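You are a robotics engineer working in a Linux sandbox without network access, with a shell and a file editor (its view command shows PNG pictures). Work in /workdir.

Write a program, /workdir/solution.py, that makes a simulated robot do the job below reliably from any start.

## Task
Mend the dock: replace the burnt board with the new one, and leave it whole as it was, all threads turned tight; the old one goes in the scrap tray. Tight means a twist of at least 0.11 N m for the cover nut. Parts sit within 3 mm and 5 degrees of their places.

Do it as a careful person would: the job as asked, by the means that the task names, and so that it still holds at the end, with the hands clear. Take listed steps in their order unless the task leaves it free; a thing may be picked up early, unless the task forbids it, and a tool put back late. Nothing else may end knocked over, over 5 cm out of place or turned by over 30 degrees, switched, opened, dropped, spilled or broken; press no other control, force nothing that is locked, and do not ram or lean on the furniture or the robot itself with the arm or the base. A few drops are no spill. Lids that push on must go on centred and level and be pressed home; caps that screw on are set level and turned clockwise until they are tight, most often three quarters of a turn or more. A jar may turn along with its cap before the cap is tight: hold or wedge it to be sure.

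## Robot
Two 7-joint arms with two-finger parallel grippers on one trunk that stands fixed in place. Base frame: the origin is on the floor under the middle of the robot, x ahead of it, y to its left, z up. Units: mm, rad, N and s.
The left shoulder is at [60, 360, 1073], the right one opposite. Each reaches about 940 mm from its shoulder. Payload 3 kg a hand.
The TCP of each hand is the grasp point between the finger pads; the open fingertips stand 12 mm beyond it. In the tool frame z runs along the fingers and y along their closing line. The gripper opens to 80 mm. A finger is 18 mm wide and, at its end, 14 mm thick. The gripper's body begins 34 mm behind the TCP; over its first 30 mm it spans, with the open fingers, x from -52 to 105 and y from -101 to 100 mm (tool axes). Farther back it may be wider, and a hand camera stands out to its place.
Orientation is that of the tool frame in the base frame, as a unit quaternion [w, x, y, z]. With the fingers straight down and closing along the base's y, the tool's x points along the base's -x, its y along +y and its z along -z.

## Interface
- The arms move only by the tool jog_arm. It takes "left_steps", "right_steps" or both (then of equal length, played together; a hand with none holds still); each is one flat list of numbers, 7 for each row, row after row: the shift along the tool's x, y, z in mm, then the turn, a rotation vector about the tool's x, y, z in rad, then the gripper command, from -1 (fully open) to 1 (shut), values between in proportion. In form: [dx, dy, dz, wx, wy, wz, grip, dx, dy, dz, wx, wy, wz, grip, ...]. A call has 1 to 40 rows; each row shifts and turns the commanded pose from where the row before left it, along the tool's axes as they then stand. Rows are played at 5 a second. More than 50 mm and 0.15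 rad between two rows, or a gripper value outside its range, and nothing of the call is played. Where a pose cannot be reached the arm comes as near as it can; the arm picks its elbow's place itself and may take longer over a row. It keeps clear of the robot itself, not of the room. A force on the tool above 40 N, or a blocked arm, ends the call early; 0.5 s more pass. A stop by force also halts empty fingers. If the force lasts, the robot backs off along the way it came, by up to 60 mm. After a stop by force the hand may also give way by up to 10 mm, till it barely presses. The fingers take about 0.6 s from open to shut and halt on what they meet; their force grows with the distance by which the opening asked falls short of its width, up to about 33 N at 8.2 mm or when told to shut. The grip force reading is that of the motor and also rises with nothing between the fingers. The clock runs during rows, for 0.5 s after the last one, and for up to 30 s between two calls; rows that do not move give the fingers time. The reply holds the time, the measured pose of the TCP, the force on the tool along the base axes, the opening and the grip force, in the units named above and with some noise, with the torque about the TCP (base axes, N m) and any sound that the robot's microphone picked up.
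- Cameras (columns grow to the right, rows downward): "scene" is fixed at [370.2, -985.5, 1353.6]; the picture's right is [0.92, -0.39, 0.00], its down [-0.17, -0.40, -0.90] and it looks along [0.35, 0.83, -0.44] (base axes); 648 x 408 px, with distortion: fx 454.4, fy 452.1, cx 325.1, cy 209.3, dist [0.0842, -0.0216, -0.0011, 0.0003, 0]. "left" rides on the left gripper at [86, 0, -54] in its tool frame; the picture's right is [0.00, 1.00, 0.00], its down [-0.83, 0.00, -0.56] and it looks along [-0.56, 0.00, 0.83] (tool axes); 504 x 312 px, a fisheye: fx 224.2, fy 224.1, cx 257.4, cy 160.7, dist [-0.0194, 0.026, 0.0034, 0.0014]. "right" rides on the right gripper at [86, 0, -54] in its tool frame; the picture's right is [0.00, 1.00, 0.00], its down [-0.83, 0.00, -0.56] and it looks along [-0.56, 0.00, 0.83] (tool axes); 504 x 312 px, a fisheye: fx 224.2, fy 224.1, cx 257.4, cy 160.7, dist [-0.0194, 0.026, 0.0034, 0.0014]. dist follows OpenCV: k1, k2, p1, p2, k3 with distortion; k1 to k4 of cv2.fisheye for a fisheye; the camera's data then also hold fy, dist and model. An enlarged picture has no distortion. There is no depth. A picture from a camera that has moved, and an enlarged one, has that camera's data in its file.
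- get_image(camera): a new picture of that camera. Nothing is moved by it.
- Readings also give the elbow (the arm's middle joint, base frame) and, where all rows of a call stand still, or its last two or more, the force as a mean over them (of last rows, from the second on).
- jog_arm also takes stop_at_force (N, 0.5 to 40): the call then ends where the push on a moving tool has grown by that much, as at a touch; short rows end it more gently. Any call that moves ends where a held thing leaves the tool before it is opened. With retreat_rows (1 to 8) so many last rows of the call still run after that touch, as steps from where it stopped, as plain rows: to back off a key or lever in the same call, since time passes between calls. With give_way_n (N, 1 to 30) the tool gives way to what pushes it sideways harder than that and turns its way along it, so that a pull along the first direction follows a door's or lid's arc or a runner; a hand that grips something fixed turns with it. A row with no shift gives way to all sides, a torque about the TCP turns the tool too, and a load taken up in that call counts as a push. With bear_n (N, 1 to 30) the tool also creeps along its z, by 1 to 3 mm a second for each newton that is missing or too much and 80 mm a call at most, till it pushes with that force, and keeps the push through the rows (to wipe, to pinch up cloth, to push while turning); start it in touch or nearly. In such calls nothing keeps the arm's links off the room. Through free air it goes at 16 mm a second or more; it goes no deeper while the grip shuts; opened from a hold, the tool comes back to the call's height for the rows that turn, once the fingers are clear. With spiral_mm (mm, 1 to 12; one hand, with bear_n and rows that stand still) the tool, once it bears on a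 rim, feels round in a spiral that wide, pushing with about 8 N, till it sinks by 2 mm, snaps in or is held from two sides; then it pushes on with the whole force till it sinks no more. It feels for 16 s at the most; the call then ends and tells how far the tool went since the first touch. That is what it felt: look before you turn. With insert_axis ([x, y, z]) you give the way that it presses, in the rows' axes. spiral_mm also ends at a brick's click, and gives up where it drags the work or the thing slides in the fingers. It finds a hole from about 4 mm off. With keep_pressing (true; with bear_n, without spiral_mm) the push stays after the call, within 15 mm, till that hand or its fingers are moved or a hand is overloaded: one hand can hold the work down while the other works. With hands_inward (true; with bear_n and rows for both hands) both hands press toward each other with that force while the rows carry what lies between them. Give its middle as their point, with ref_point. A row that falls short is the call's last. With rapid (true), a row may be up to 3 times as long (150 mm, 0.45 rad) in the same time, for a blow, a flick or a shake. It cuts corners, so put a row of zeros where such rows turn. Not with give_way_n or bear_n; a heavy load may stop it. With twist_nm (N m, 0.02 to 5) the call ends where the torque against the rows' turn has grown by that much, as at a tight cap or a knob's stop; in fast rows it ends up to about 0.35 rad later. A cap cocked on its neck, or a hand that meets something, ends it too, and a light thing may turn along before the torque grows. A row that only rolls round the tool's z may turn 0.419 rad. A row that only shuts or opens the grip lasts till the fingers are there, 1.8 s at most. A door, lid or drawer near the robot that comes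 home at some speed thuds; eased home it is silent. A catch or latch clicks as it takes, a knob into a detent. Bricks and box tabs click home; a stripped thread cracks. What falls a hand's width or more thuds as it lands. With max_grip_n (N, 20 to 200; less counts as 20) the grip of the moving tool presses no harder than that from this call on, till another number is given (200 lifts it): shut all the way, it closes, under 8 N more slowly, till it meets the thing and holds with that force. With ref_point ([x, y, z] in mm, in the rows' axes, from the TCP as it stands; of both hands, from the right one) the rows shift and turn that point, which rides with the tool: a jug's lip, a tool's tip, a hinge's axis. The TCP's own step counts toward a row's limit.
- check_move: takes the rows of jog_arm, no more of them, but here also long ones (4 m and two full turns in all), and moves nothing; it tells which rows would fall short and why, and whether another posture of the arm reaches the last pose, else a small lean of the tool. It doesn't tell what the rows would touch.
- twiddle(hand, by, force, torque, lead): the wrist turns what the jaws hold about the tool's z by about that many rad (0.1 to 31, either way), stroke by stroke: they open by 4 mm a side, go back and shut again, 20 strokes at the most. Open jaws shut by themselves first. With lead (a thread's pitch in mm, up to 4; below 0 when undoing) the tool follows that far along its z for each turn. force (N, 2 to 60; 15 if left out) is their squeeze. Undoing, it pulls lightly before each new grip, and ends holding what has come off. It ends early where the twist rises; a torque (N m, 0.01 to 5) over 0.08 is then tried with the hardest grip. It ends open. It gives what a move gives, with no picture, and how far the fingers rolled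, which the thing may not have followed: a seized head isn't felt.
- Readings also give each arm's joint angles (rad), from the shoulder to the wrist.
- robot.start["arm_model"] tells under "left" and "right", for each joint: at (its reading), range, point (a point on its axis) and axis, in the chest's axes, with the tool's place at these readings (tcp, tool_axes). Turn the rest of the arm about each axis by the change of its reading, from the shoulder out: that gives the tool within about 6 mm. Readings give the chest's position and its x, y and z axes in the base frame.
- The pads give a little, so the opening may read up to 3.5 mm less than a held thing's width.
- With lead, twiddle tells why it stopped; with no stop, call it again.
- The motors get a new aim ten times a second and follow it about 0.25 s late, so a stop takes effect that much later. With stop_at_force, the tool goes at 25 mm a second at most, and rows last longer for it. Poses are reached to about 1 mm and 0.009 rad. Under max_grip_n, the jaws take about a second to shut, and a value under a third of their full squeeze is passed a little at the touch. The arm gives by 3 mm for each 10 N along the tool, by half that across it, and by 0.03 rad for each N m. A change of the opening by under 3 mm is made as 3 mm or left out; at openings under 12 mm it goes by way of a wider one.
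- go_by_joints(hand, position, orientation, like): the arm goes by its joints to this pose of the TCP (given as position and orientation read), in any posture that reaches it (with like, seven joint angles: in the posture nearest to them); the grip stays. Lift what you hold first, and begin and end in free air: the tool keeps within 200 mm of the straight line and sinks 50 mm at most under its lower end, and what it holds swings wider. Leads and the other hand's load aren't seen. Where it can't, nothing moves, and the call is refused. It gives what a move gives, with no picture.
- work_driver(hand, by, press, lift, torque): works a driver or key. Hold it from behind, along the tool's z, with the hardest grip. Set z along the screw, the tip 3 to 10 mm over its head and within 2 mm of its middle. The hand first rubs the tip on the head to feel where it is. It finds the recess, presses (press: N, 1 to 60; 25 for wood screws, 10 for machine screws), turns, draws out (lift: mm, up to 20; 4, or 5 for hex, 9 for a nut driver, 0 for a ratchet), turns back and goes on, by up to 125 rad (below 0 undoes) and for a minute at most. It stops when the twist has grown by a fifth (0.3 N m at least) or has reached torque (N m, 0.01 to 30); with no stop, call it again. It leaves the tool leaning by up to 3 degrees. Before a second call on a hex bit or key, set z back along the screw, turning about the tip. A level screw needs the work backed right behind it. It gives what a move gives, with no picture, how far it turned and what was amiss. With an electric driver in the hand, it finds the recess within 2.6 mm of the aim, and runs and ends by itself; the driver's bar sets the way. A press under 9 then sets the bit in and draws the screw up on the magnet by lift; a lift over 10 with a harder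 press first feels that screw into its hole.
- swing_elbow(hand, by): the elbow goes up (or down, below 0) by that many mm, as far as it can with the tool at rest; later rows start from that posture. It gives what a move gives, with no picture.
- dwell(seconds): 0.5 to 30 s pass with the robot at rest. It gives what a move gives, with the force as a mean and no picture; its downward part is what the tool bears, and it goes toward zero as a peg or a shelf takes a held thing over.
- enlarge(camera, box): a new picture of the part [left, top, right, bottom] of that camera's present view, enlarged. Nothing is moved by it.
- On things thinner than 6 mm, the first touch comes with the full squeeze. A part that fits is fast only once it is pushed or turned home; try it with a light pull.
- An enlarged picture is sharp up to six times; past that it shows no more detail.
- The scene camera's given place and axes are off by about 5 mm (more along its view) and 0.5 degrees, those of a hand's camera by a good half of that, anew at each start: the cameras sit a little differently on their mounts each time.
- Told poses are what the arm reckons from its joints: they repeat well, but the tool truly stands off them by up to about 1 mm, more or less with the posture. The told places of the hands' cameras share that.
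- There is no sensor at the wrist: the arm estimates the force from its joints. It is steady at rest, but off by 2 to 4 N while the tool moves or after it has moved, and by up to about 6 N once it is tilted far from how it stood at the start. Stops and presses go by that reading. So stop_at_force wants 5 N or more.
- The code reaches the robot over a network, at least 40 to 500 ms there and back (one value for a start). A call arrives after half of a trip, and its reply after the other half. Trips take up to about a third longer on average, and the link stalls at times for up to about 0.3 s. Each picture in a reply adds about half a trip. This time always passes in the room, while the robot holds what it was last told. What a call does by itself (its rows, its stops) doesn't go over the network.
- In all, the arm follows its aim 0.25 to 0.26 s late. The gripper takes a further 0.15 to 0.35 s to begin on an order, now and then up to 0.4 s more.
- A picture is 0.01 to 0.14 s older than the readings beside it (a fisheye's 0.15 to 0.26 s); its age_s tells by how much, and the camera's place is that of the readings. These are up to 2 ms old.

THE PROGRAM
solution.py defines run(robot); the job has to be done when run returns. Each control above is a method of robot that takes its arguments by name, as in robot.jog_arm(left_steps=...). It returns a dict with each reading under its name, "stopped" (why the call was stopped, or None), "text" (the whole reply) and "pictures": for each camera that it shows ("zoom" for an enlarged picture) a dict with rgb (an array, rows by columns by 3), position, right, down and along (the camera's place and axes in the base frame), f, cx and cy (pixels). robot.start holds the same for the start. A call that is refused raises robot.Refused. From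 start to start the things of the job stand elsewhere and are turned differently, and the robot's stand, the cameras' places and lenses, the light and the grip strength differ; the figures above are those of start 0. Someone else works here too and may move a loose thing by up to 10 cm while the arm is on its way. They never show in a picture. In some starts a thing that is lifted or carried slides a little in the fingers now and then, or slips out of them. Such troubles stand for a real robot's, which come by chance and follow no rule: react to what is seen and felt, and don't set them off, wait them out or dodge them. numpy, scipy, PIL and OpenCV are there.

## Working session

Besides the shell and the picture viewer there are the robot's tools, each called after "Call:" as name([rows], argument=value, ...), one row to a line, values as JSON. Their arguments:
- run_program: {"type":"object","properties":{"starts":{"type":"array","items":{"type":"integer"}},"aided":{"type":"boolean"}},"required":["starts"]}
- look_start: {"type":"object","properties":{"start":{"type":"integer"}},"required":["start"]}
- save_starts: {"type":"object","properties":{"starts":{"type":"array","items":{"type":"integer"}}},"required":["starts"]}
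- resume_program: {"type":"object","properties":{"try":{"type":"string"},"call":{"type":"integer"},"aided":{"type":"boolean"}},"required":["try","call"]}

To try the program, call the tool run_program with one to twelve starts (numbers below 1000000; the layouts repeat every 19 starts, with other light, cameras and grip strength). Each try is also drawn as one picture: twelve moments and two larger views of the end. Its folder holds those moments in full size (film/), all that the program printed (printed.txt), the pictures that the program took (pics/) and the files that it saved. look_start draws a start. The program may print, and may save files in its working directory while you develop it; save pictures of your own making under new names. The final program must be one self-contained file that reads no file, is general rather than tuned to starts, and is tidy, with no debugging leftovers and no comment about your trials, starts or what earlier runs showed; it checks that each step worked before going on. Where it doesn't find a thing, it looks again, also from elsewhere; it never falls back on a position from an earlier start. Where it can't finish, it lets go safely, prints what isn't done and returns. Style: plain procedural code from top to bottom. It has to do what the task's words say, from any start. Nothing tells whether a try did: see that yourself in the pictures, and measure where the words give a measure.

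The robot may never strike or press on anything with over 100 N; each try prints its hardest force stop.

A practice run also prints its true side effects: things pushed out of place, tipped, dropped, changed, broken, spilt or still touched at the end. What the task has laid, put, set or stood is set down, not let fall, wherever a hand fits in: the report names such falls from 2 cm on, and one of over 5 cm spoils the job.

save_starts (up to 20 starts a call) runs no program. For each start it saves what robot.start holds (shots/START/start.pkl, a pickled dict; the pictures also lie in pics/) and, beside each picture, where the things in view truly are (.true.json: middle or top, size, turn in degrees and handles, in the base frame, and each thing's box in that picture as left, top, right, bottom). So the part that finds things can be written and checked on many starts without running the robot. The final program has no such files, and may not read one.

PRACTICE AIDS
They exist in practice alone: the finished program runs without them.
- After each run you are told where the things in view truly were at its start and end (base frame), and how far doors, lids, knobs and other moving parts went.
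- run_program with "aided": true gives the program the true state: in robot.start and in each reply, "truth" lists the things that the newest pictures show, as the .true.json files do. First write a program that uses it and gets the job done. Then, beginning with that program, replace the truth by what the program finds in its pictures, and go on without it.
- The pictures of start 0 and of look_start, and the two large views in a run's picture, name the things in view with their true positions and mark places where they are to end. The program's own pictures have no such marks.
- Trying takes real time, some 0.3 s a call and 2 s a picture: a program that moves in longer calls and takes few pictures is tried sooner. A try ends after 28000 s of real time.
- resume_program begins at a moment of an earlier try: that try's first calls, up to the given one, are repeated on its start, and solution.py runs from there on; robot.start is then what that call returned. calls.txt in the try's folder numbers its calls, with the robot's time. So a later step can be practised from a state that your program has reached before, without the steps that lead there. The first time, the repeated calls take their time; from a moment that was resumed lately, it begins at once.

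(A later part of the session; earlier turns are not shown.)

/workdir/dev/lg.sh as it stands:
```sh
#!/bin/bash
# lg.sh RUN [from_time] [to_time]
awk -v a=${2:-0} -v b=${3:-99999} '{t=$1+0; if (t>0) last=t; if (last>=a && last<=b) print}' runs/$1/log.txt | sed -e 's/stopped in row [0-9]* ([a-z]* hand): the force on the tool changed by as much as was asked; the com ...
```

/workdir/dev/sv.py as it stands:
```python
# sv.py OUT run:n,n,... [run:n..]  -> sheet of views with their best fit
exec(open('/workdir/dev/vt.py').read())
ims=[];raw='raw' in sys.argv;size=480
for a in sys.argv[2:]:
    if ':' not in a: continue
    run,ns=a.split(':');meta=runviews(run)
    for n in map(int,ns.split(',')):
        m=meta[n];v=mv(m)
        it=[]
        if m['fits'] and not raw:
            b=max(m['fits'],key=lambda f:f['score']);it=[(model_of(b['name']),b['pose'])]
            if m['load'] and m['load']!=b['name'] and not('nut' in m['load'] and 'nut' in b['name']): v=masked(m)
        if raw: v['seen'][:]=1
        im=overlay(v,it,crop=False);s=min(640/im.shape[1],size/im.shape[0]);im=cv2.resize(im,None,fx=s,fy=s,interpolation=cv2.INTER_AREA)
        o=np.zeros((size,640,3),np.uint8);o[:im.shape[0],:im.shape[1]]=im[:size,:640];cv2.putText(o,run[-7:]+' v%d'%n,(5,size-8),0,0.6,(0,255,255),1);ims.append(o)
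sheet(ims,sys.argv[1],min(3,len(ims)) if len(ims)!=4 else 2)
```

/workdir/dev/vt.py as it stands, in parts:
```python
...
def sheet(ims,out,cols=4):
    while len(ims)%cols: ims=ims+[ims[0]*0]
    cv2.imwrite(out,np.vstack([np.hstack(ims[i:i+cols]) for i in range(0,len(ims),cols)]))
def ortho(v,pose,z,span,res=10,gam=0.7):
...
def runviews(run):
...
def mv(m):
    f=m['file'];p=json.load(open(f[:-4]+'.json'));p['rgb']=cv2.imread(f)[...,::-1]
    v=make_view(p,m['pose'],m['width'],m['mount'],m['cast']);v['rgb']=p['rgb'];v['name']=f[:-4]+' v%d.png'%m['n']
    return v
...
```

```bash
cd /workdir; dev/lg.sh 017_start15 800 | head -150
```

```text
 806.7   identify v62+63 burnt board [777.48 -32.78 869.08] [850.55 858.55 866.55 874.55 885.55 897.55] -> (0.52, burnt board, [777.6 -33.0 868.0 y-91.3 t0.2])
 811.5    fit v64 burnt board 777.0 -29.0 869.1 y-92.5 t6.6 s0.47
 811.5    fit v64 burnt board 777.0 -29.0 869.1 y-92.4 t6.6 s0.48
 811.5    fit v64 burnt board 777.3 -27.6 868.2 y87.7 t7.7 s0.41
 811.5  > search right burnt board [777.57 -33.   867.98] c187
 817.2   identify v66 burnt board [785.57 -33.   855.55] [855.55 870.55 894.55] -> (0.58, burnt board, [777.8 -32.6 868.5 y-91.4 t0.2])
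 817.2   identify v67 burnt board [757.57 -35.   894.55] [855.55 870.55 894.55] -> (0.59, burnt board, [777.1 -32.7 869.3 y-91.4 t0.2])
 817.2   identify v68 burnt board [689.57  95.   894.55] [855.55 870.55 894.55] -> (0.58, burnt board, [701.7 139.0 858.9 y100.0 t0.5])
 832.4   identify v69+70 burnt board [777.14 -32.69 869.29] [850.55 858.55 866.55 874.55 885.55 897.55] -> (0.51, burnt board, [777.2 -32.9 868.4 y-91.4 t0.1])
 837.2    fit v71 burnt board 777.3 -28.8 869.0 y-92.5 t6.5 s0.48
 837.2    fit v71 burnt board 777.3 -28.8 869.0 y-92.5 t6.5 s0.48
 837.2    fit v71 burnt board 777.2 -33.0 868.8 y88.6 t0.3 s0.38
 837.2    fit v71 burnt board 777.4 -28.5 868.7 y-92.5 t6.5 s0.48
 837.2  > search right burnt board [777.18 -32.85 868.44] c198
 843.0   identify v73 burnt board [785.18 -32.85 855.55] [855.55 870.55 894.55] -> (0.58, burnt board, [777.4 -32.7 868.5 y-91.4 t0.1])
 843.0   identify v74 burnt board [757.18 -34.85 894.55] [855.55 870.55 894.55] -> (0.58, burnt board, [777.0 -32.7 869.2 y-91.4 t0.1])
 843.0   identify v75 burnt board [689.18  95.15 894.55] [855.55 870.55 894.55] -> (0.59, burnt board, [701.5 138.9 858.9 y100.0 t0.5])
 859.0   identify v76+77 burnt board [701.46 138.85 858.86] [850.55 858.55 866.55 874.55 885.55 897.55] -> (0.59, burnt board, [702.5 139.3 858.2 y100.3 t0.6])
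 863.7    fit v78 burnt board 702.4 138.8 858.7 y100.2 t0.2 s0.57
 863.7    fit v78 burnt board 702.4 138.7 858.8 y100.2 t0.2 s0.57
 863.7    fit v78 burnt board 702.4 139.3 858.8 y-79.9 t0.8 s0.33
 863.7    fit v78 burnt board 706.0 118.1 858.4 y99.8 t4.8 s0.27
 863.7  > search right tray [ 749.08 -221.07  860.27] c209
 870.7   identify v80 tray [ 747.08 -223.07  858.55] [858.55] -> (0.85, tray, [749.8 -222.5 858.6 y89.5 t1.6])
 877.6    fit v81 burnt board 702.5 138.7 858.7 y100.1 t0.2 s0.58
 877.6    fit v81 burnt board 702.5 138.7 858.7 y100.1 t0.2 s0.58
 877.6    fit v81 burnt board 702.4 139.1 858.8 y-79.9 t0.8 s0.32
 877.6  > close_on burnt board {right turn0 op31 odd0.75 tilt4} [702.5 138.7 858.7 y100.1 t0.0] c214
 889.5   lower right [702.8 135.3 876.1 y100.0 t4.2] -> 0.25
 893.2  > lay_in_tray burnt board {right turn0 op31 odd0.75 tilt4} c221
 901.9     fit v82 tray 750.0 -221.9 857.9 y89.3 t1.3 s0.85
 901.9   > set_down right [753.7 -226.6 862.7 y-98.4 t0.0] c223
 909.8       stop: touch  753.7 -222.7 881.1 y-98.1 t3.1 19.2 F [0.5, -0.4, 2.3]
 909.8    lower right [754.2 -222.9 880.4 y-98.4 t3.0] -> 0.68
 915.2    fit v83 burnt board 754.1 -226.5 863.1 y-97.8 t0.4 s0.47
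 915.2    fit v83 burnt board 754.1 -226.5 863.1 y-97.8 t0.3 s0.47
 915.2  > search right burnt board [ 753.14 -226.36  862.71] c230
 922.6   identify v85 burnt board [ 751.14 -228.36  870.55] [855.55 870.55 894.55] -> (0.42, burnt board, [754.5 -226.5 863.3 y-97.6 t2.0])
 922.6   identify v86 burnt board [ 873.14 -120.36  894.55] [855.55 870.55 894.55] -> (0.52, burnt board#1, [875.1 -116.3 891.9 y89.3 t13.1])
 935.3   identify v87+88 burnt board [ 754.48 -226.52  863.33] [850.55 858.55 866.55 874.55 885.55 897.55] -> (0.56, burnt board#1, [754.1 -226.9 848.7 y172.3 t1.4])
 945.1   identify v89+90 burnt board [ 875.12 -116.31  891.94] [850.55 858.55 866.55 874.55 885.55 897.55] -> (0.36, burnt board#1, [899.7 -141.5 897.8 y91.4 t5.4])
 951.3   identify v92 burnt board [ 751.14 -228.36  870.55] [855.55 870.55 894.55] -> (0.84, burnt board#1, [754.1 -226.5 848.0 y172.3 t0.7])
 951.3   identify v93 burnt board [ 655.14 -130.36  870.55] [855.55 870.55 894.55] -> (0.51, burnt board#1, [670.0 -152.8 902.6 y4.5 t11.0])
 951.3   identify v94 burnt board [ 805.14 -338.36  855.55] [855.55 870.55 894.55] -> (0.13, burnt board, [804.5 -362.3 871.7 y-89.0 t14.1])
 965.3   identify v95+96 burnt board [ 754.11 -226.53  847.98] [850.55 858.55 866.55 874.55 885.55 897.55] -> (0.53, burnt board#1, [754.3 -227.0 848.7 y172.1 t0.9])
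 975.4   identify v97+98 burnt board [ 670.03 -152.78  902.55] [850.55 858.55 866.55 874.55 885.55 897.55] -> (0.00, burnt board, None)
 981.4   identify v100 burnt board [ 751.14 -224.36  855.55] [855.55 870.55 894.55] -> (0.93, burnt board#1, [754.2 -227.0 848.3 y172.2 t1.1])
 981.4   identify v101 burnt board [775.14 -34.36 855.55] [855.55 870.55 894.55] -> (0.53, burnt board, [777.4 -31.8 867.4 y-91.1 t0.5])
 981.4   identify v102 burnt board [757.14 -58.36 894.55] [855.55 870.55 894.55] -> (0.54, burnt board, [777.4 -31.7 867.4 y-91.1 t0.7])
 981.4   identify v103 burnt board [ 875.14 -120.36  894.55] [855.55 870.55 894.55] -> (0.62, burnt board#1, [899.6 -107.7 855.3 y7.4 t7.5])
 998.6   identify v104+105 burnt board [ 754.23 -226.99  848.28] [850.55 858.55 866.55 874.55 885.55 897.55] -> (0.55, burnt board#1, [753.7 -226.8 848.9 y172.3 t1.9])
1009.2   identify v106+107 burnt board [777.36 -31.75 867.4 ] [850.55 858.55 866.55 874.55 885.55 897.55] -> (0.51, burnt board, [777.3 -32.9 868.6 y-91.4 t0.1])
1016.6    fit v108 burnt board 777.5 -32.8 868.4 y-91.4 t0.5 s0.68
1016.6    fit v108 burnt board 777.5 -32.8 868.4 y-91.4 t0.5 s0.68
1016.6    fit v108 burnt board 777.5 -32.9 868.7 y88.6 t0.3 s0.40
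1016.6 scrap -> False
1016.6 > scrap burnt board c272
1027.3  choose_spot burnt board {right turn180 op31 odd0.0 tilt0} [-180 -135 -225  -90 -270 -360] -> [627.7 -3.4 850.5 y-180.0 t0.0]
1032.8    fit v111 burnt board 777.4 -28.7 869.0 y-92.4 t6.3 s0.48
1032.8    fit v111 burnt board 777.4 -28.7 869.0 y-92.4 t6.3 s0.48
1032.8    fit v111 burnt board 777.3 -32.7 868.7 y88.5 t0.2 s0.39
1032.8  > search right burnt board [777.5  -32.79 868.45] c278
1038.5   identify v113 burnt board [775.5  -34.79 870.55] [855.55 870.55 894.55] -> (0.60, burnt board, [777.7 -32.8 868.9 y-91.4 t0.0])
1049.9   identify v114+115 burnt board [777.72 -32.83 868.87] [850.55 858.55 866.55 874.55 885.55 897.55] -> (0.51, burnt board, [777.5 -32.9 868.1 y-91.3 t0.2])
1055.1    fit v116 burnt board 777.4 -28.7 869.0 y-92.5 t6.4 s0.47
1055.1    fit v116 burnt board 777.4 -28.8 869.1 y-92.4 t6.4 s0.47
1055.1    fit v116 burnt board 777.4 -34.5 868.3 y87.6 t5.5 s0.39
1055.1    fit v116 burnt board 777.4 -34.6 868.4 y87.6 t5.7 s0.39
1055.1  > search right burnt board [777.45 -32.88 868.12] c287
1061.0   identify v118 burnt board [785.45 -32.88 855.55] [855.55 870.55 894.55] -> (0.60, burnt board, [777.9 -32.6 868.6 y-91.4 t0.2])
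1061.0   identify v119 burnt board [757.45 -34.88 894.55] [855.55 870.55 894.55] -> (0.59, burnt board, [777.2 -32.7 869.5 y-91.5 t0.2])
1074.3   identify v120+121 burnt board [777.88 -32.57 868.59] [850.55 858.55 866.55 874.55 885.55 897.55] -> (0.51, burnt board, [777.3 -33.0 868.2 y-91.3 t0.3])
1079.7    fit v122 burnt board 777.3 -28.9 868.9 y-92.4 t6.5 s0.46
1079.7    fit v122 burnt board 777.3 -28.9 868.9 y-92.4 t6.5 s0.46
1079.7    fit v122 burnt board 777.6 -27.5 867.9 y87.2 t7.6 s0.41
1079.7    fit v122 burnt board 777.2 -34.8 868.5 y87.5 t5.7 s0.38
1079.7  > search right burnt board [777.3  -33.04 868.15] c297
1085.6   identify v124 burnt board [785.3  -33.04 855.55] [855.55 870.55 894.55] -> (0.60, burnt board, [777.7 -32.6 868.7 y-91.4 t0.2])
1085.6   identify v125 burnt board [757.3  -35.04 894.55] [855.55 870.55 894.55] -> (0.58, burnt board, [777.9 -32.5 868.6 y-91.4 t0.2])
1100.6   identify v126+127 burnt board [777.73 -32.58 868.7 ] [850.55 858.55 866.55 874.55 885.55 897.55] -> (0.51, burnt board, [777.4 -32.9 868.2 y-91.3 t0.2])
1105.4    fit v128 burnt board 777.1 -28.9 869.0 y-92.3 t6.3 s0.47
1105.4    fit v128 burnt board 777.1 -28.9 869.0 y-92.3 t6.2 s0.47
1105.4    fit v128 burnt board 777.0 -33.2 868.9 y88.6 t0.1 s0.40
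1105.4  > search right burnt board [777.42 -32.9  868.2 ] c307
1111.1   identify v130 burnt board [785.42 -32.9  855.55] [855.55 870.55 894.55] -> (0.55, burnt board, [777.2 -32.8 869.4 y-91.4 t0.1])
1111.1   identify v131 burnt board [757.42 -34.9  894.55] [855.55 870.55 894.55] -> (0.59, burnt board, [777.0 -32.8 869.5 y-91.4 t0.2])
1124.3   identify v132+133 burnt board [777.05 -32.84 869.53] [850.55 858.55 866.55 874.55 885.55 897.55] -> (0.51, burnt board, [777.3 -32.8 868.4 y-91.4 t0.0])
1129.3    fit v134 burnt board 777.3 -28.9 868.8 y-92.4 t6.5 s0.48
1129.3    fit v134 burnt board 777.3 -28.9 868.8 y-92.4 t6.5 s0.48
1129.3    fit v134 burnt board 777.3 -28.8 868.7 y-92.4 t6.4 s0.48
1129.3    fit v134 burnt board 777.2 -33.1 868.6 y88.6 t0.3 s0.40
1129.3  > search right burnt board [777.31 -32.83 868.35] c317
1135.2   identify v136 burnt board [775.31 -34.83 870.55] [855.55 870.55 894.55] -> (0.56, burnt board, [777.4 -32.9 869.2 y-91.4 t0.1])
1146.7   identify v137+138 burnt board [777.44 -32.87 869.24] [850.55 858.55 866.55 874.55 885.55 897.55] -> (0.51, burnt board, [777.5 -32.9 867.9 y-91.2 t0.2])
1151.7    fit v139 burnt board 777.4 -28.5 869.0 y-92.4 t6.2 s0.48
1151.7    fit v139 burnt board 777.4 -28.5 868.9 y-92.4 t6.2 s0.48
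1151.7    fit v139 burnt board 777.6 -27.1 868.0 y87.3 t7.4 s0.42
1151.7  > search right burnt board [777.5  -32.86 867.94] c326
1157.4   identify v141 burnt board [785.5  -32.86 855.55] [855.55 870.55 894.55] -> (0.58, burnt board, [777.3 -32.6 869.5 y-91.4 t0.2])
1157.4   identify v142 burnt board [757.5  -34.86 894.55] [855.55 870.55 894.55] -> (0.60, burnt board, [777.6 -32.5 869.1 y-91.4 t0.1])
1170.7   identify v143+144 burnt board [777.61 -32.47 869.05] [850.55 858.55 866.55 874.55 885.55 897.55] -> (0.50, burnt board, [777.4 -33.0 868.5 y-91.5 t0.1])
Stopped: the burnt board could not be measured. Not done: scrap the burnt board; fit the new board; put back the shield; put back the cover; tighten the left nut; tighten
1170.7 > park right c334
```

View /workdir/runs/017_start15/film.png

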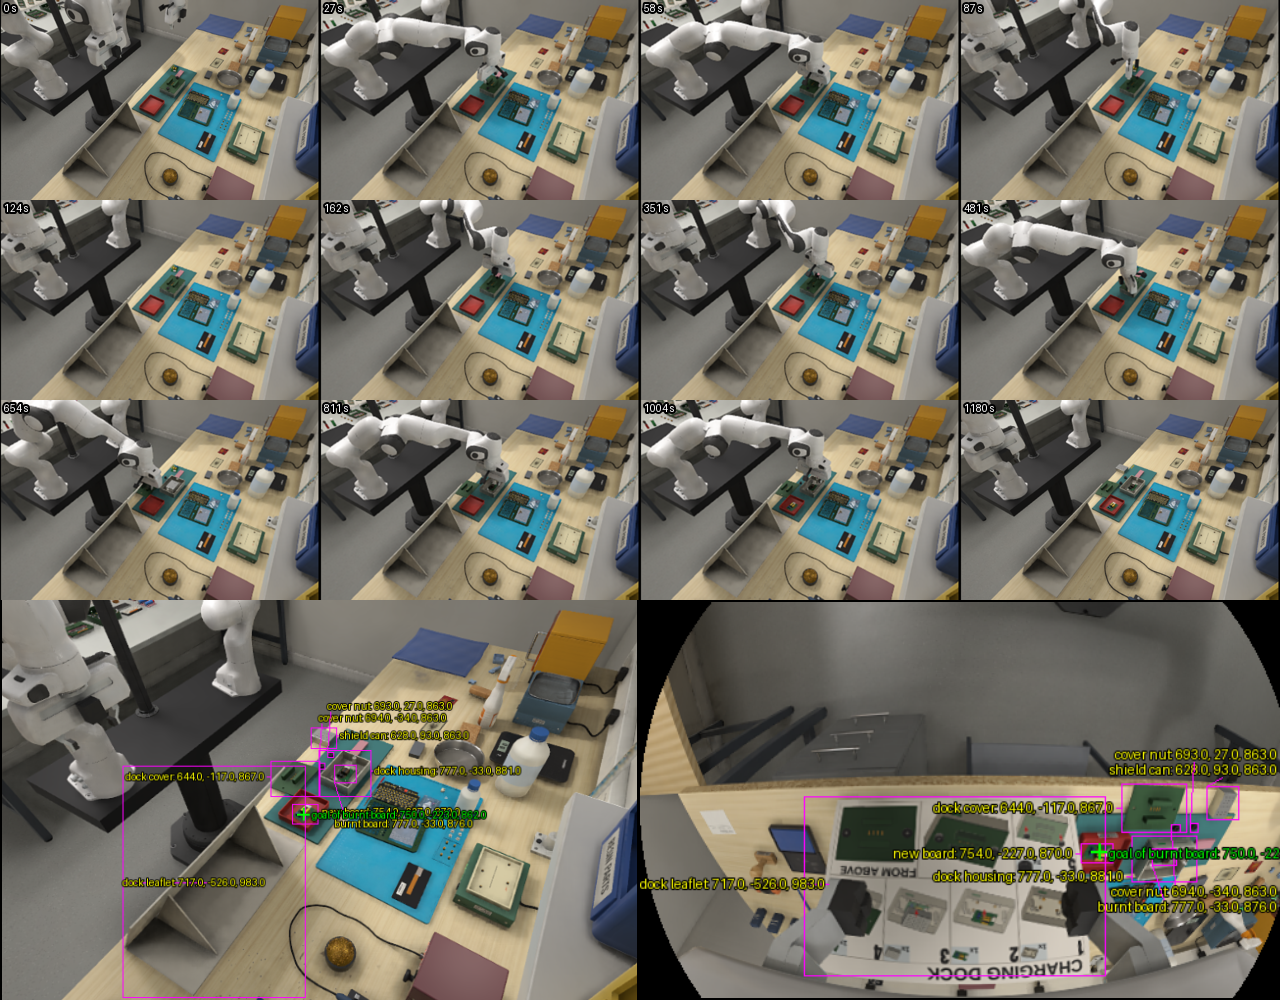

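```bash
cd /workdir; export OMP_NUM_THREADS=1; python3 dev/sv.py /tmp/m/a.png 017_start15:64,66,69,78,108,92; grep -h "fit v.* burnt board" runs/017_start{1,3,10}/log.txt | head -30
```

```text
 627.9    fit v37 burnt board 652.9 142.1 868.3 y-95.2 t0.5 s0.66
 627.9    fit v37 burnt board 652.9 142.1 868.3 y-95.2 t0.5 s0.66
 627.9    fit v37 burnt board 654.0 157.0 869.3 y-95.6 t2.8 s0.23
 627.9    fit v37 burnt board 653.1 141.2 871.7 y85.3 t12.3 s0.40
 647.4    fit v42 burnt board 653.0 142.1 868.5 y-95.2 t0.5 s0.70
 647.4    fit v42 burnt board 653.0 142.1 868.5 y-95.2 t0.5 s0.70
 647.4    fit v42 burnt board 653.3 140.7 871.2 y85.4 t13.5 s0.41
 675.6    fit v44 burnt board 605.8 -26.1 862.7 y-104.6 t0.3 s0.71
 675.6    fit v44 burnt board 605.8 -26.1 862.7 y-104.6 t0.3 s0.71
 675.6    fit v44 burnt board 606.0 -25.2 862.5 y75.1 t6.0 s0.41
 675.6    fit v44 burnt board 605.8 -26.1 862.7 y-104.6 t0.3 s0.71
 635.6    fit v37 burnt board 745.0 137.2 869.1 y-85.3 t0.5 s0.69
 635.6    fit v37 burnt board 745.0 137.2 869.1 y-85.3 t0.5 s0.69
 635.6    fit v37 burnt board 744.9 137.3 869.5 y94.7 t0.1 s0.43
 635.6    fit v37 burnt board 743.5 152.7 870.0 y-86.3 t4.2 s0.27
 656.1    fit v42 burnt board 744.7 137.6 869.3 y-85.3 t0.6 s0.70
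 656.1    fit v42 burnt board 744.7 137.6 869.3 y-85.3 t0.6 s0.70
 656.1    fit v42 burnt board 743.9 137.3 873.5 y92.1 t10.7 s0.34
 656.1    fit v42 burnt board 743.2 152.5 870.4 y-86.8 t5.7 s0.28
 689.0    fit v44 burnt board 734.1 -8.2 863.6 y-89.9 t0.3 s0.70
 689.0    fit v44 burnt board 734.1 -8.2 863.6 y-89.9 t0.3 s0.70
 689.0    fit v44 burnt board 734.1 -8.6 863.7 y90.1 t0.4 s0.43
 689.0    fit v44 burnt board 734.1 -8.2 863.6 y-89.9 t0.3 s0.70
 624.8    fit v37 burnt board 627.8 69.6 868.8 y-88.5 t0.5 s0.72
 624.8    fit v37 burnt board 627.8 69.6 868.8 y-88.5 t0.5 s0.72
 624.8    fit v37 burnt board 627.2 69.2 872.0 y89.9 t8.7 s0.39
 624.8    fit v37 burnt board 627.3 84.2 869.0 y-88.5 t0.4 s0.26
 645.0    fit v42 burnt board 628.1 69.6 868.8 y-88.5 t0.5 s0.72
 645.0    fit v42 burnt board 628.1 69.6 868.8 y-88.5 t0.6 s0.72
 645.0    fit v42 burnt board 627.7 84.2 869.1 y-88.5 t0.5 s0.26
```

View /tmp/m/a.png

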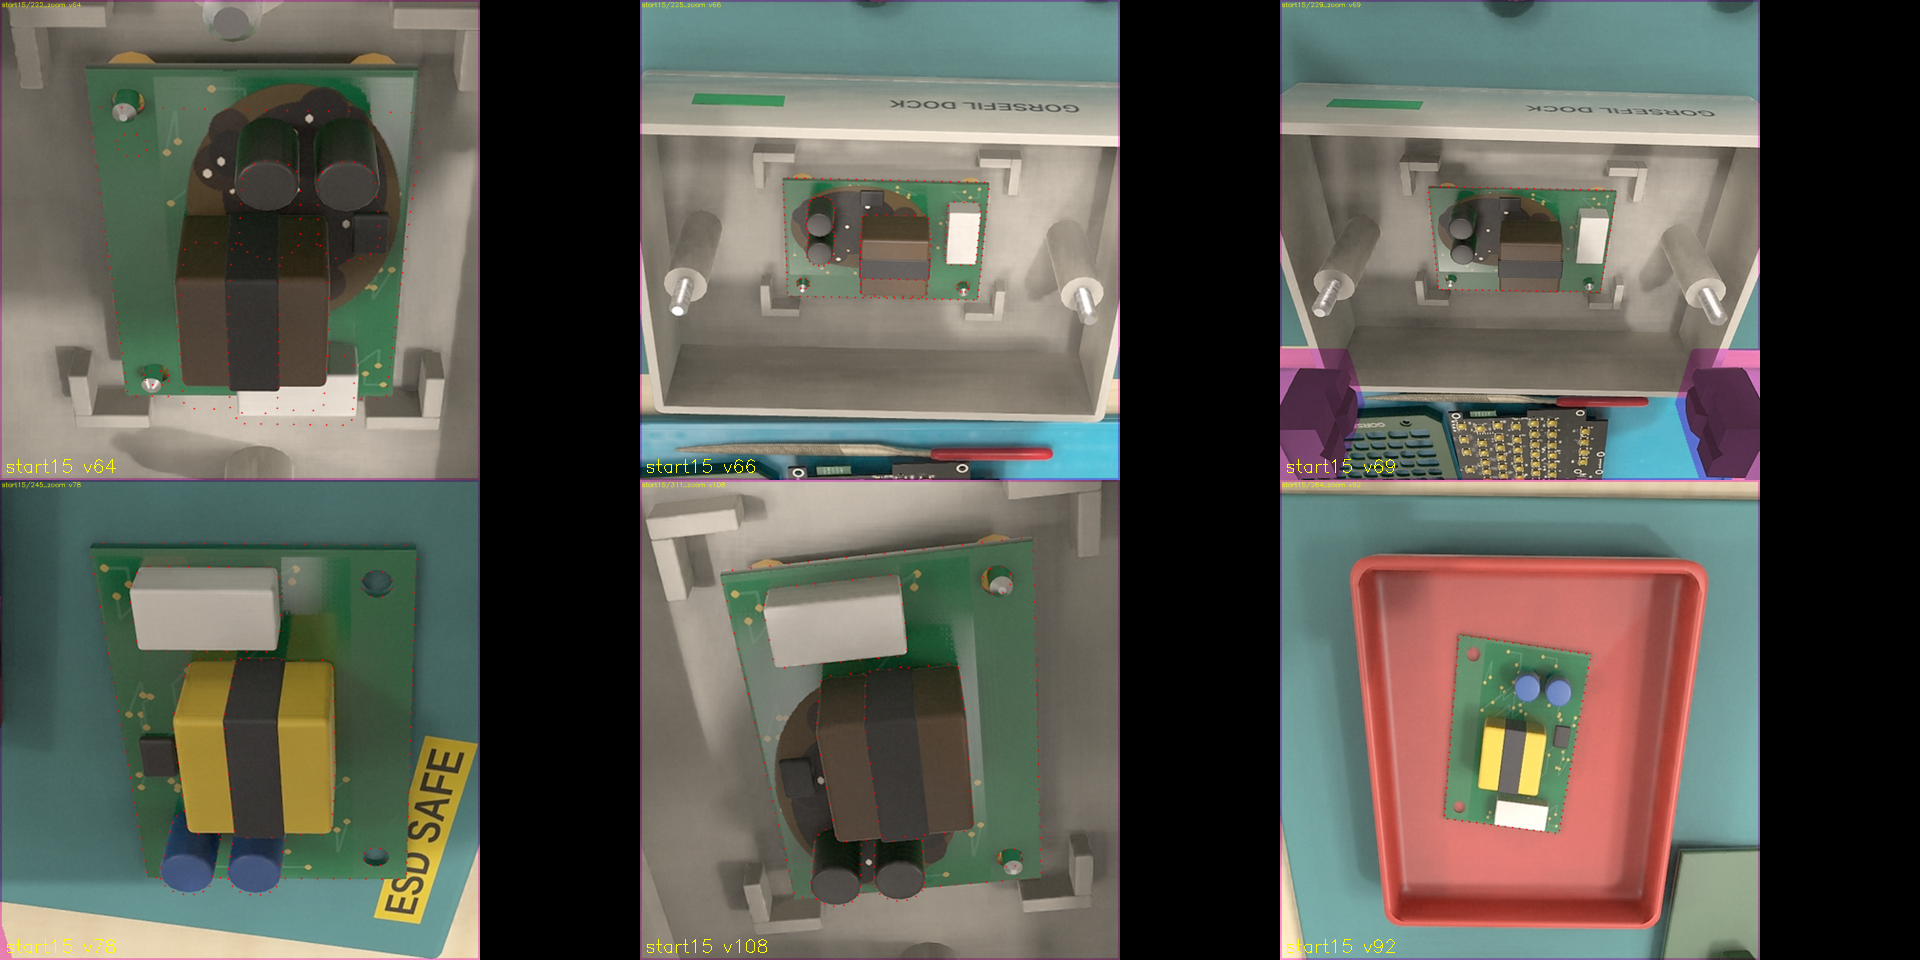

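```bash
cd /workdir; export OMP_NUM_THREADS=1; cat > dev/t11.py <<'E'
exec(open('/workdir/dev/vt.py').read())
ims=[]
for r,n in (('017_start1',37),('017_start3',37),('017_start10',37),('017_start15',108),('017_start15',69),('017_start1',44)):
    m=runviews(r)[n];v=mv(m);b=max([f for f in m['fits'] if f['name']=='burnt board'],key=lambda f:f['score'])
    ims.append(ortho(v,b['pose'],1.6,(32,23),10))
sheet(ims,'/tmp/m/a.png',3)
E
python3 dev/t11.py
```

```text
(no output)
```

```bash
cd /workdir; dev/lg.sh 017_start10 880 1060 | head -120
```

```text
 882.1   > set_down left [525.9 -26.3 850.8 y-0.0 t0.0] c274
 890.7       stop: touch  526.0 -26.4 864.7 y-0.1 t2.9 15.8 F [1.9, -1.1, 0.6]
 890.7    lower left [525.6 -26.3 864.7 y-0.0 t3.0] -> -0.00
 899.8     fit v73+74 left nut 526.4 -26.5 850.6 y-0.1 t0.0 s0.86
 908.7    fit v75+76 stud 627.2 125.4 897.2 y-88.6 t0.0 s0.92
 917.1    fit v77+78 left nut 526.3 -26.8 850.4 y-0.1 t0.0 s0.89
 917.1  > close_on left nut {left turn45 op30 odd0.0 tilt0} [526.3 -26.8 850.4 y-0.1 t0.0] c291
 925.2      stop: touch  526.3 -26.7 870.0 y45.2 t0.5 29.9 F [-0.3, 0.3, 0.8]
 925.2   lower left [526.3 -26.8 863.9 y44.9 t0.0] -> 6.08
Setback: the fingers met something on their way down to the left nut.
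 926.6 > screw_on left nut c296
 932.0    fit v79 cover 627.6 69.9 893.5 y-88.4 t0.5 s0.96
 939.2    fit v80+81 stud 627.3 125.4 896.9 y-88.5 t0.0 s0.88
 947.6    fit v82+83 left nut 526.3 -26.5 850.7 y-0.1 t0.0 s0.86
 947.6  > close_on left nut {left turn45 op30 odd0.0 tilt0} [526.3 -26.5 850.7 y-0.1 t0.0] c306
 955.7      stop: touch  526.5 -26.2 870.0 y45.2 t0.4 29.9 F [1.7, 1.0, 0.0]
 955.7   lower left [526.3 -26.5 864.2 y44.9 t0.0] -> 5.79
Setback: the fingers met something on their way down to the left nut.
 957.1 > screw_on left nut c311
 962.6    fit v84 cover 627.7 69.9 893.5 y-88.4 t0.5 s0.96
 969.7    fit v85+86 stud 627.2 125.2 897.1 y-88.5 t0.0 s0.92
 978.1    fit v87+88 left nut 526.3 -26.6 850.8 y-0.1 t0.0 s0.89
 978.1  > close_on left nut {left turn45 op30 odd0.0 tilt0} [526.3 -26.6 850.8 y-0.1 t0.0] c321
 986.2      stop: touch  526.3 -26.6 869.8 y45.0 t0.6 29.9 F [1.0, 0.6, 0.1]
 986.2   lower left [526.3 -26.6 864.3 y44.9 t0.0] -> 5.53
Setback: the fingers met something on their way down to the left nut.
 987.6 > screw_on left nut c326
 993.1    fit v89 cover 627.8 70.0 893.1 y-88.4 t0.5 s0.96
1000.2    fit v90+91 stud 627.1 125.5 897.2 y-88.5 t0.0 s0.90
1008.8    fit v92+93 left nut 526.5 -26.6 850.6 y-0.1 t0.0 s0.88
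1008.8  > close_on left nut {left turn45 op30 odd0.0 tilt0} [526.5 -26.6 850.6 y-0.1 t0.0] c336
1017.2      stop: touch  525.7 -26.5 870.1 y44.8 t0.5 29.9 F [0.8, 0.3, 1.0]
1017.2   lower left [526.5 -26.6 864.1 y44.9 t0.0] -> 5.98
Setback: the fingers met something on their way down to the left nut.
1018.6 > screw_on left nut c341
1024.0    fit v94 cover 627.6 69.9 893.5 y-88.4 t0.5 s0.96
1031.1    fit v95+96 stud 627.2 125.6 897.0 y-88.5 t0.0 s0.93
1039.7    fit v97+98 left nut 526.3 -26.5 850.5 y-0.1 t0.0 s0.89
1039.7  > close_on left nut {left turn45 op30 odd0.0 tilt0} [526.3 -26.5 850.5 y-0.1 t0.0] c351
1048.3      stop: touch  526.2 -26.6 870.2 y44.9 t0.3 29.9 F [1.9, 1.2, -1.0]
1048.3   lower left [526.3 -26.5 864.0 y44.9 t0.0] -> 6.21
Setback: the fingers met something on their way down to the left nut.
1049.7 > screw_on left nut c356
1055.2    fit v99 cover 627.8 69.9 893.4 y-88.5 t0.6 s0.97
```

View /tmp/m/a.png

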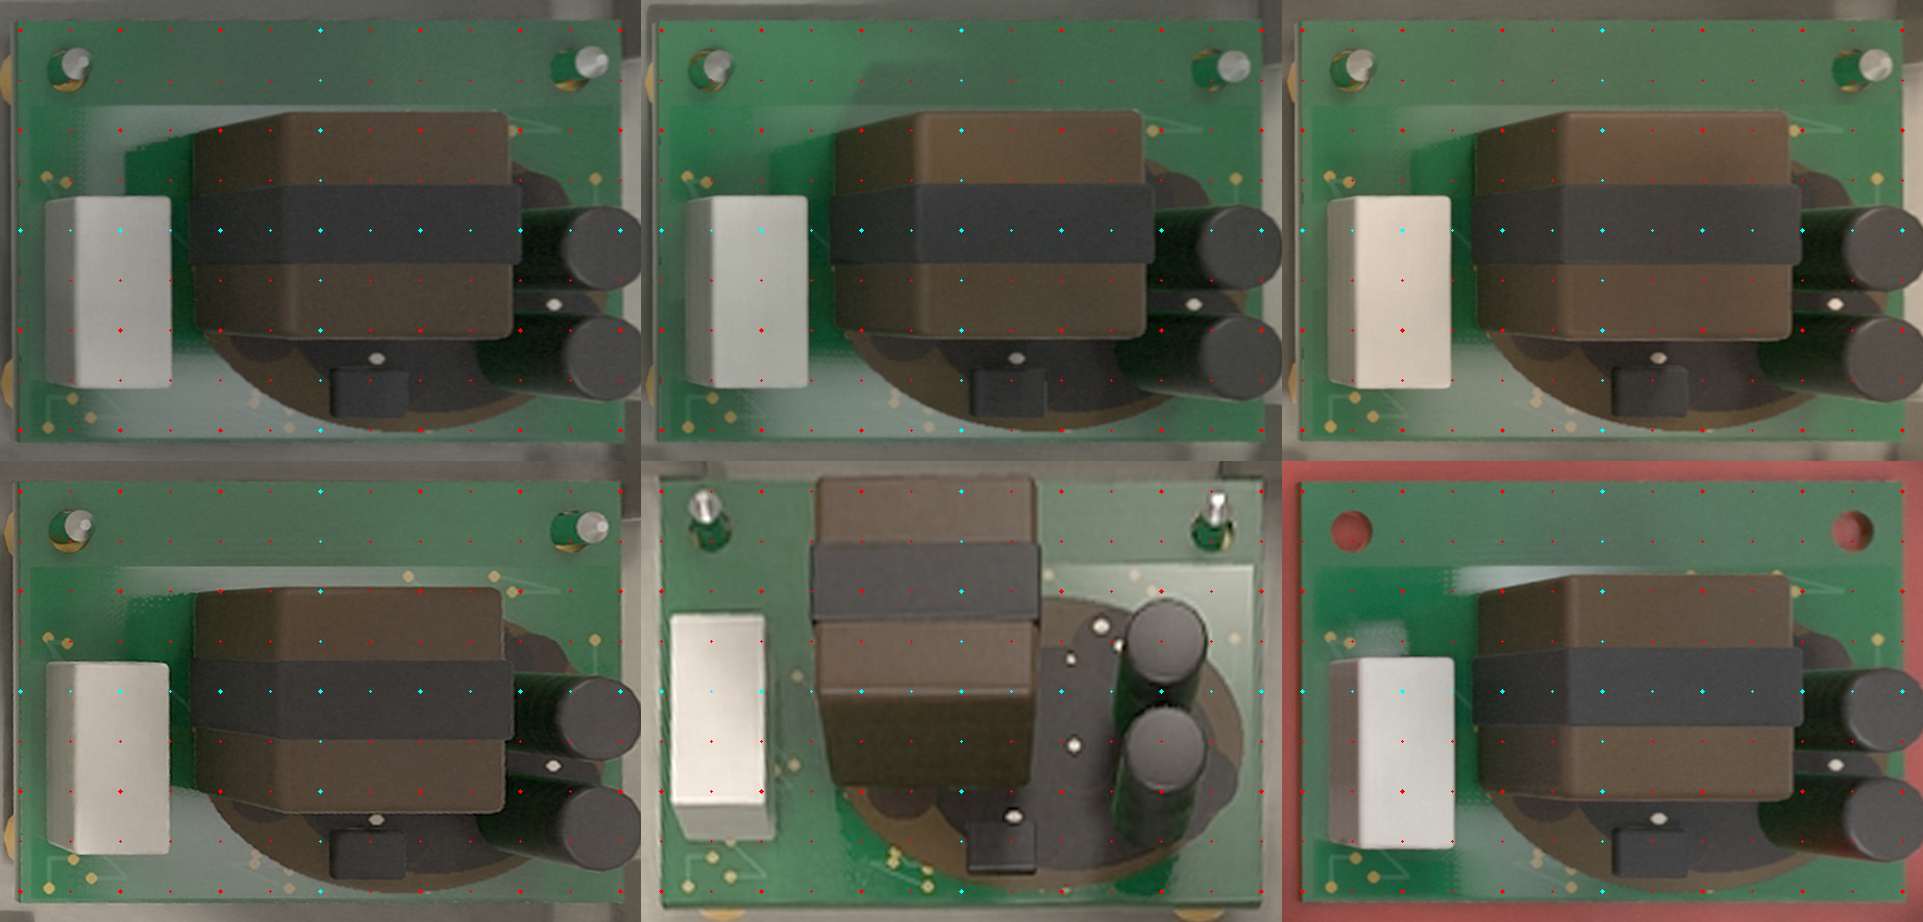

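```bash
cd /workdir; export OMP_NUM_THREADS=1; dev/lg.sh 017_start10 850 885 | head -60;  python3 dev/sv.py /tmp/m/b.png 017_start10:73,77,78; grep -n "choose_spot" runs/017_start10/log.txt; python3 - <<'E'
exec(open('/workdir/dev/vt.py').read())
M=runviews('017_start10')
print([(m['n'],m['file'][-14:]) for m in M if 'zoom' not in m['file']])
E
```

```text
 859.1   choose_spot left nut {left turn0 op30 odd0.75 tilt3} [  0 -45  45 -90  90 180]  None -> [525.9 -26.3 850.8 y-0.0 t0.0]
 868.4     fit v71+72 left nut 521.3 115.4 850.7 y-0.1 t0.0 s0.88
 868.4   > close_on left nut {left turn0 op30 odd0.75 tilt3} [525.9 -26.3 850.8 y-0.0 t0.0] c267
 879.0    lower left [521.0 115.4 864.2 y-0.1 t3.0] -> 0.23
 882.1   > set_down left [525.9 -26.3 850.8 y-0.0 t0.0] c274
26:  63.9  choose_spot left nut {left turn0 op30 odd0.0 tilt0} [  0 -45  45 -90  90 180] -> [520.3 116.1 850.3 y-0.0 t0.0]
40: 297.6  choose_spot right nut {left turn0 op30 odd0.0 tilt0} [  0 -45  45 -90  90 180] -> [520.4 56.0 850.6 y-0.0 t0.0]
56: 530.4   choose_spot cover {left turn0 op70 odd0.0 tilt0} [ -88.37   91.63    1.63 -178.37]  None -> [628.0 350.9 850.3 y-88.4 t0.0]
69: 581.8   choose_spot shield {left turn0 op58 odd0.0 tilt0} [ -88.54   91.46    1.46 -178.54]  None -> [730.0 351.5 850.9 y-88.5 t0.0]
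86: 639.6  choose_spot burnt board {left turn0 op31 odd0.0 tilt0} [  0 -45  45 -90  90 180] -> [568.1 177.6 858.9 y-0.0 t0.0]
108: 691.4  choose_spot new board {left turn0 op31 odd0.0 tilt7} [  0 -45  45 -90  90 180] -> [568.2 177.5 858.9 y-0.0 t0.0]
173: 859.1   choose_spot left nut {left turn0 op30 odd0.75 tilt3} [  0 -45  45 -90  90 180]  None -> [525.9 -26.3 850.8 y-0.0 t0.0]
[(0, 's/004_left.png'), (8, 's/032_left.png'), (10, 's/035_left.png'), (12, 's/039_left.png'), (13, 's/042_left.png'), (19, 's/074_left.png'), (20, 's/077_left.png'), (27, 's/109_left.png'), (28, 's/111_left.png'), (32, 's/134_left.png'), (33, 's/136_left.png'), (38, 's/161_left.png'), (40, 's/164_left.png'), (41, 's/166_left.png'), (43, 's/178_left.png'), (46, 's/190_left.png'), (47, 's/193_left.png'), (69, 's/292_left.png'), (70, 's/294_left.png')]
```

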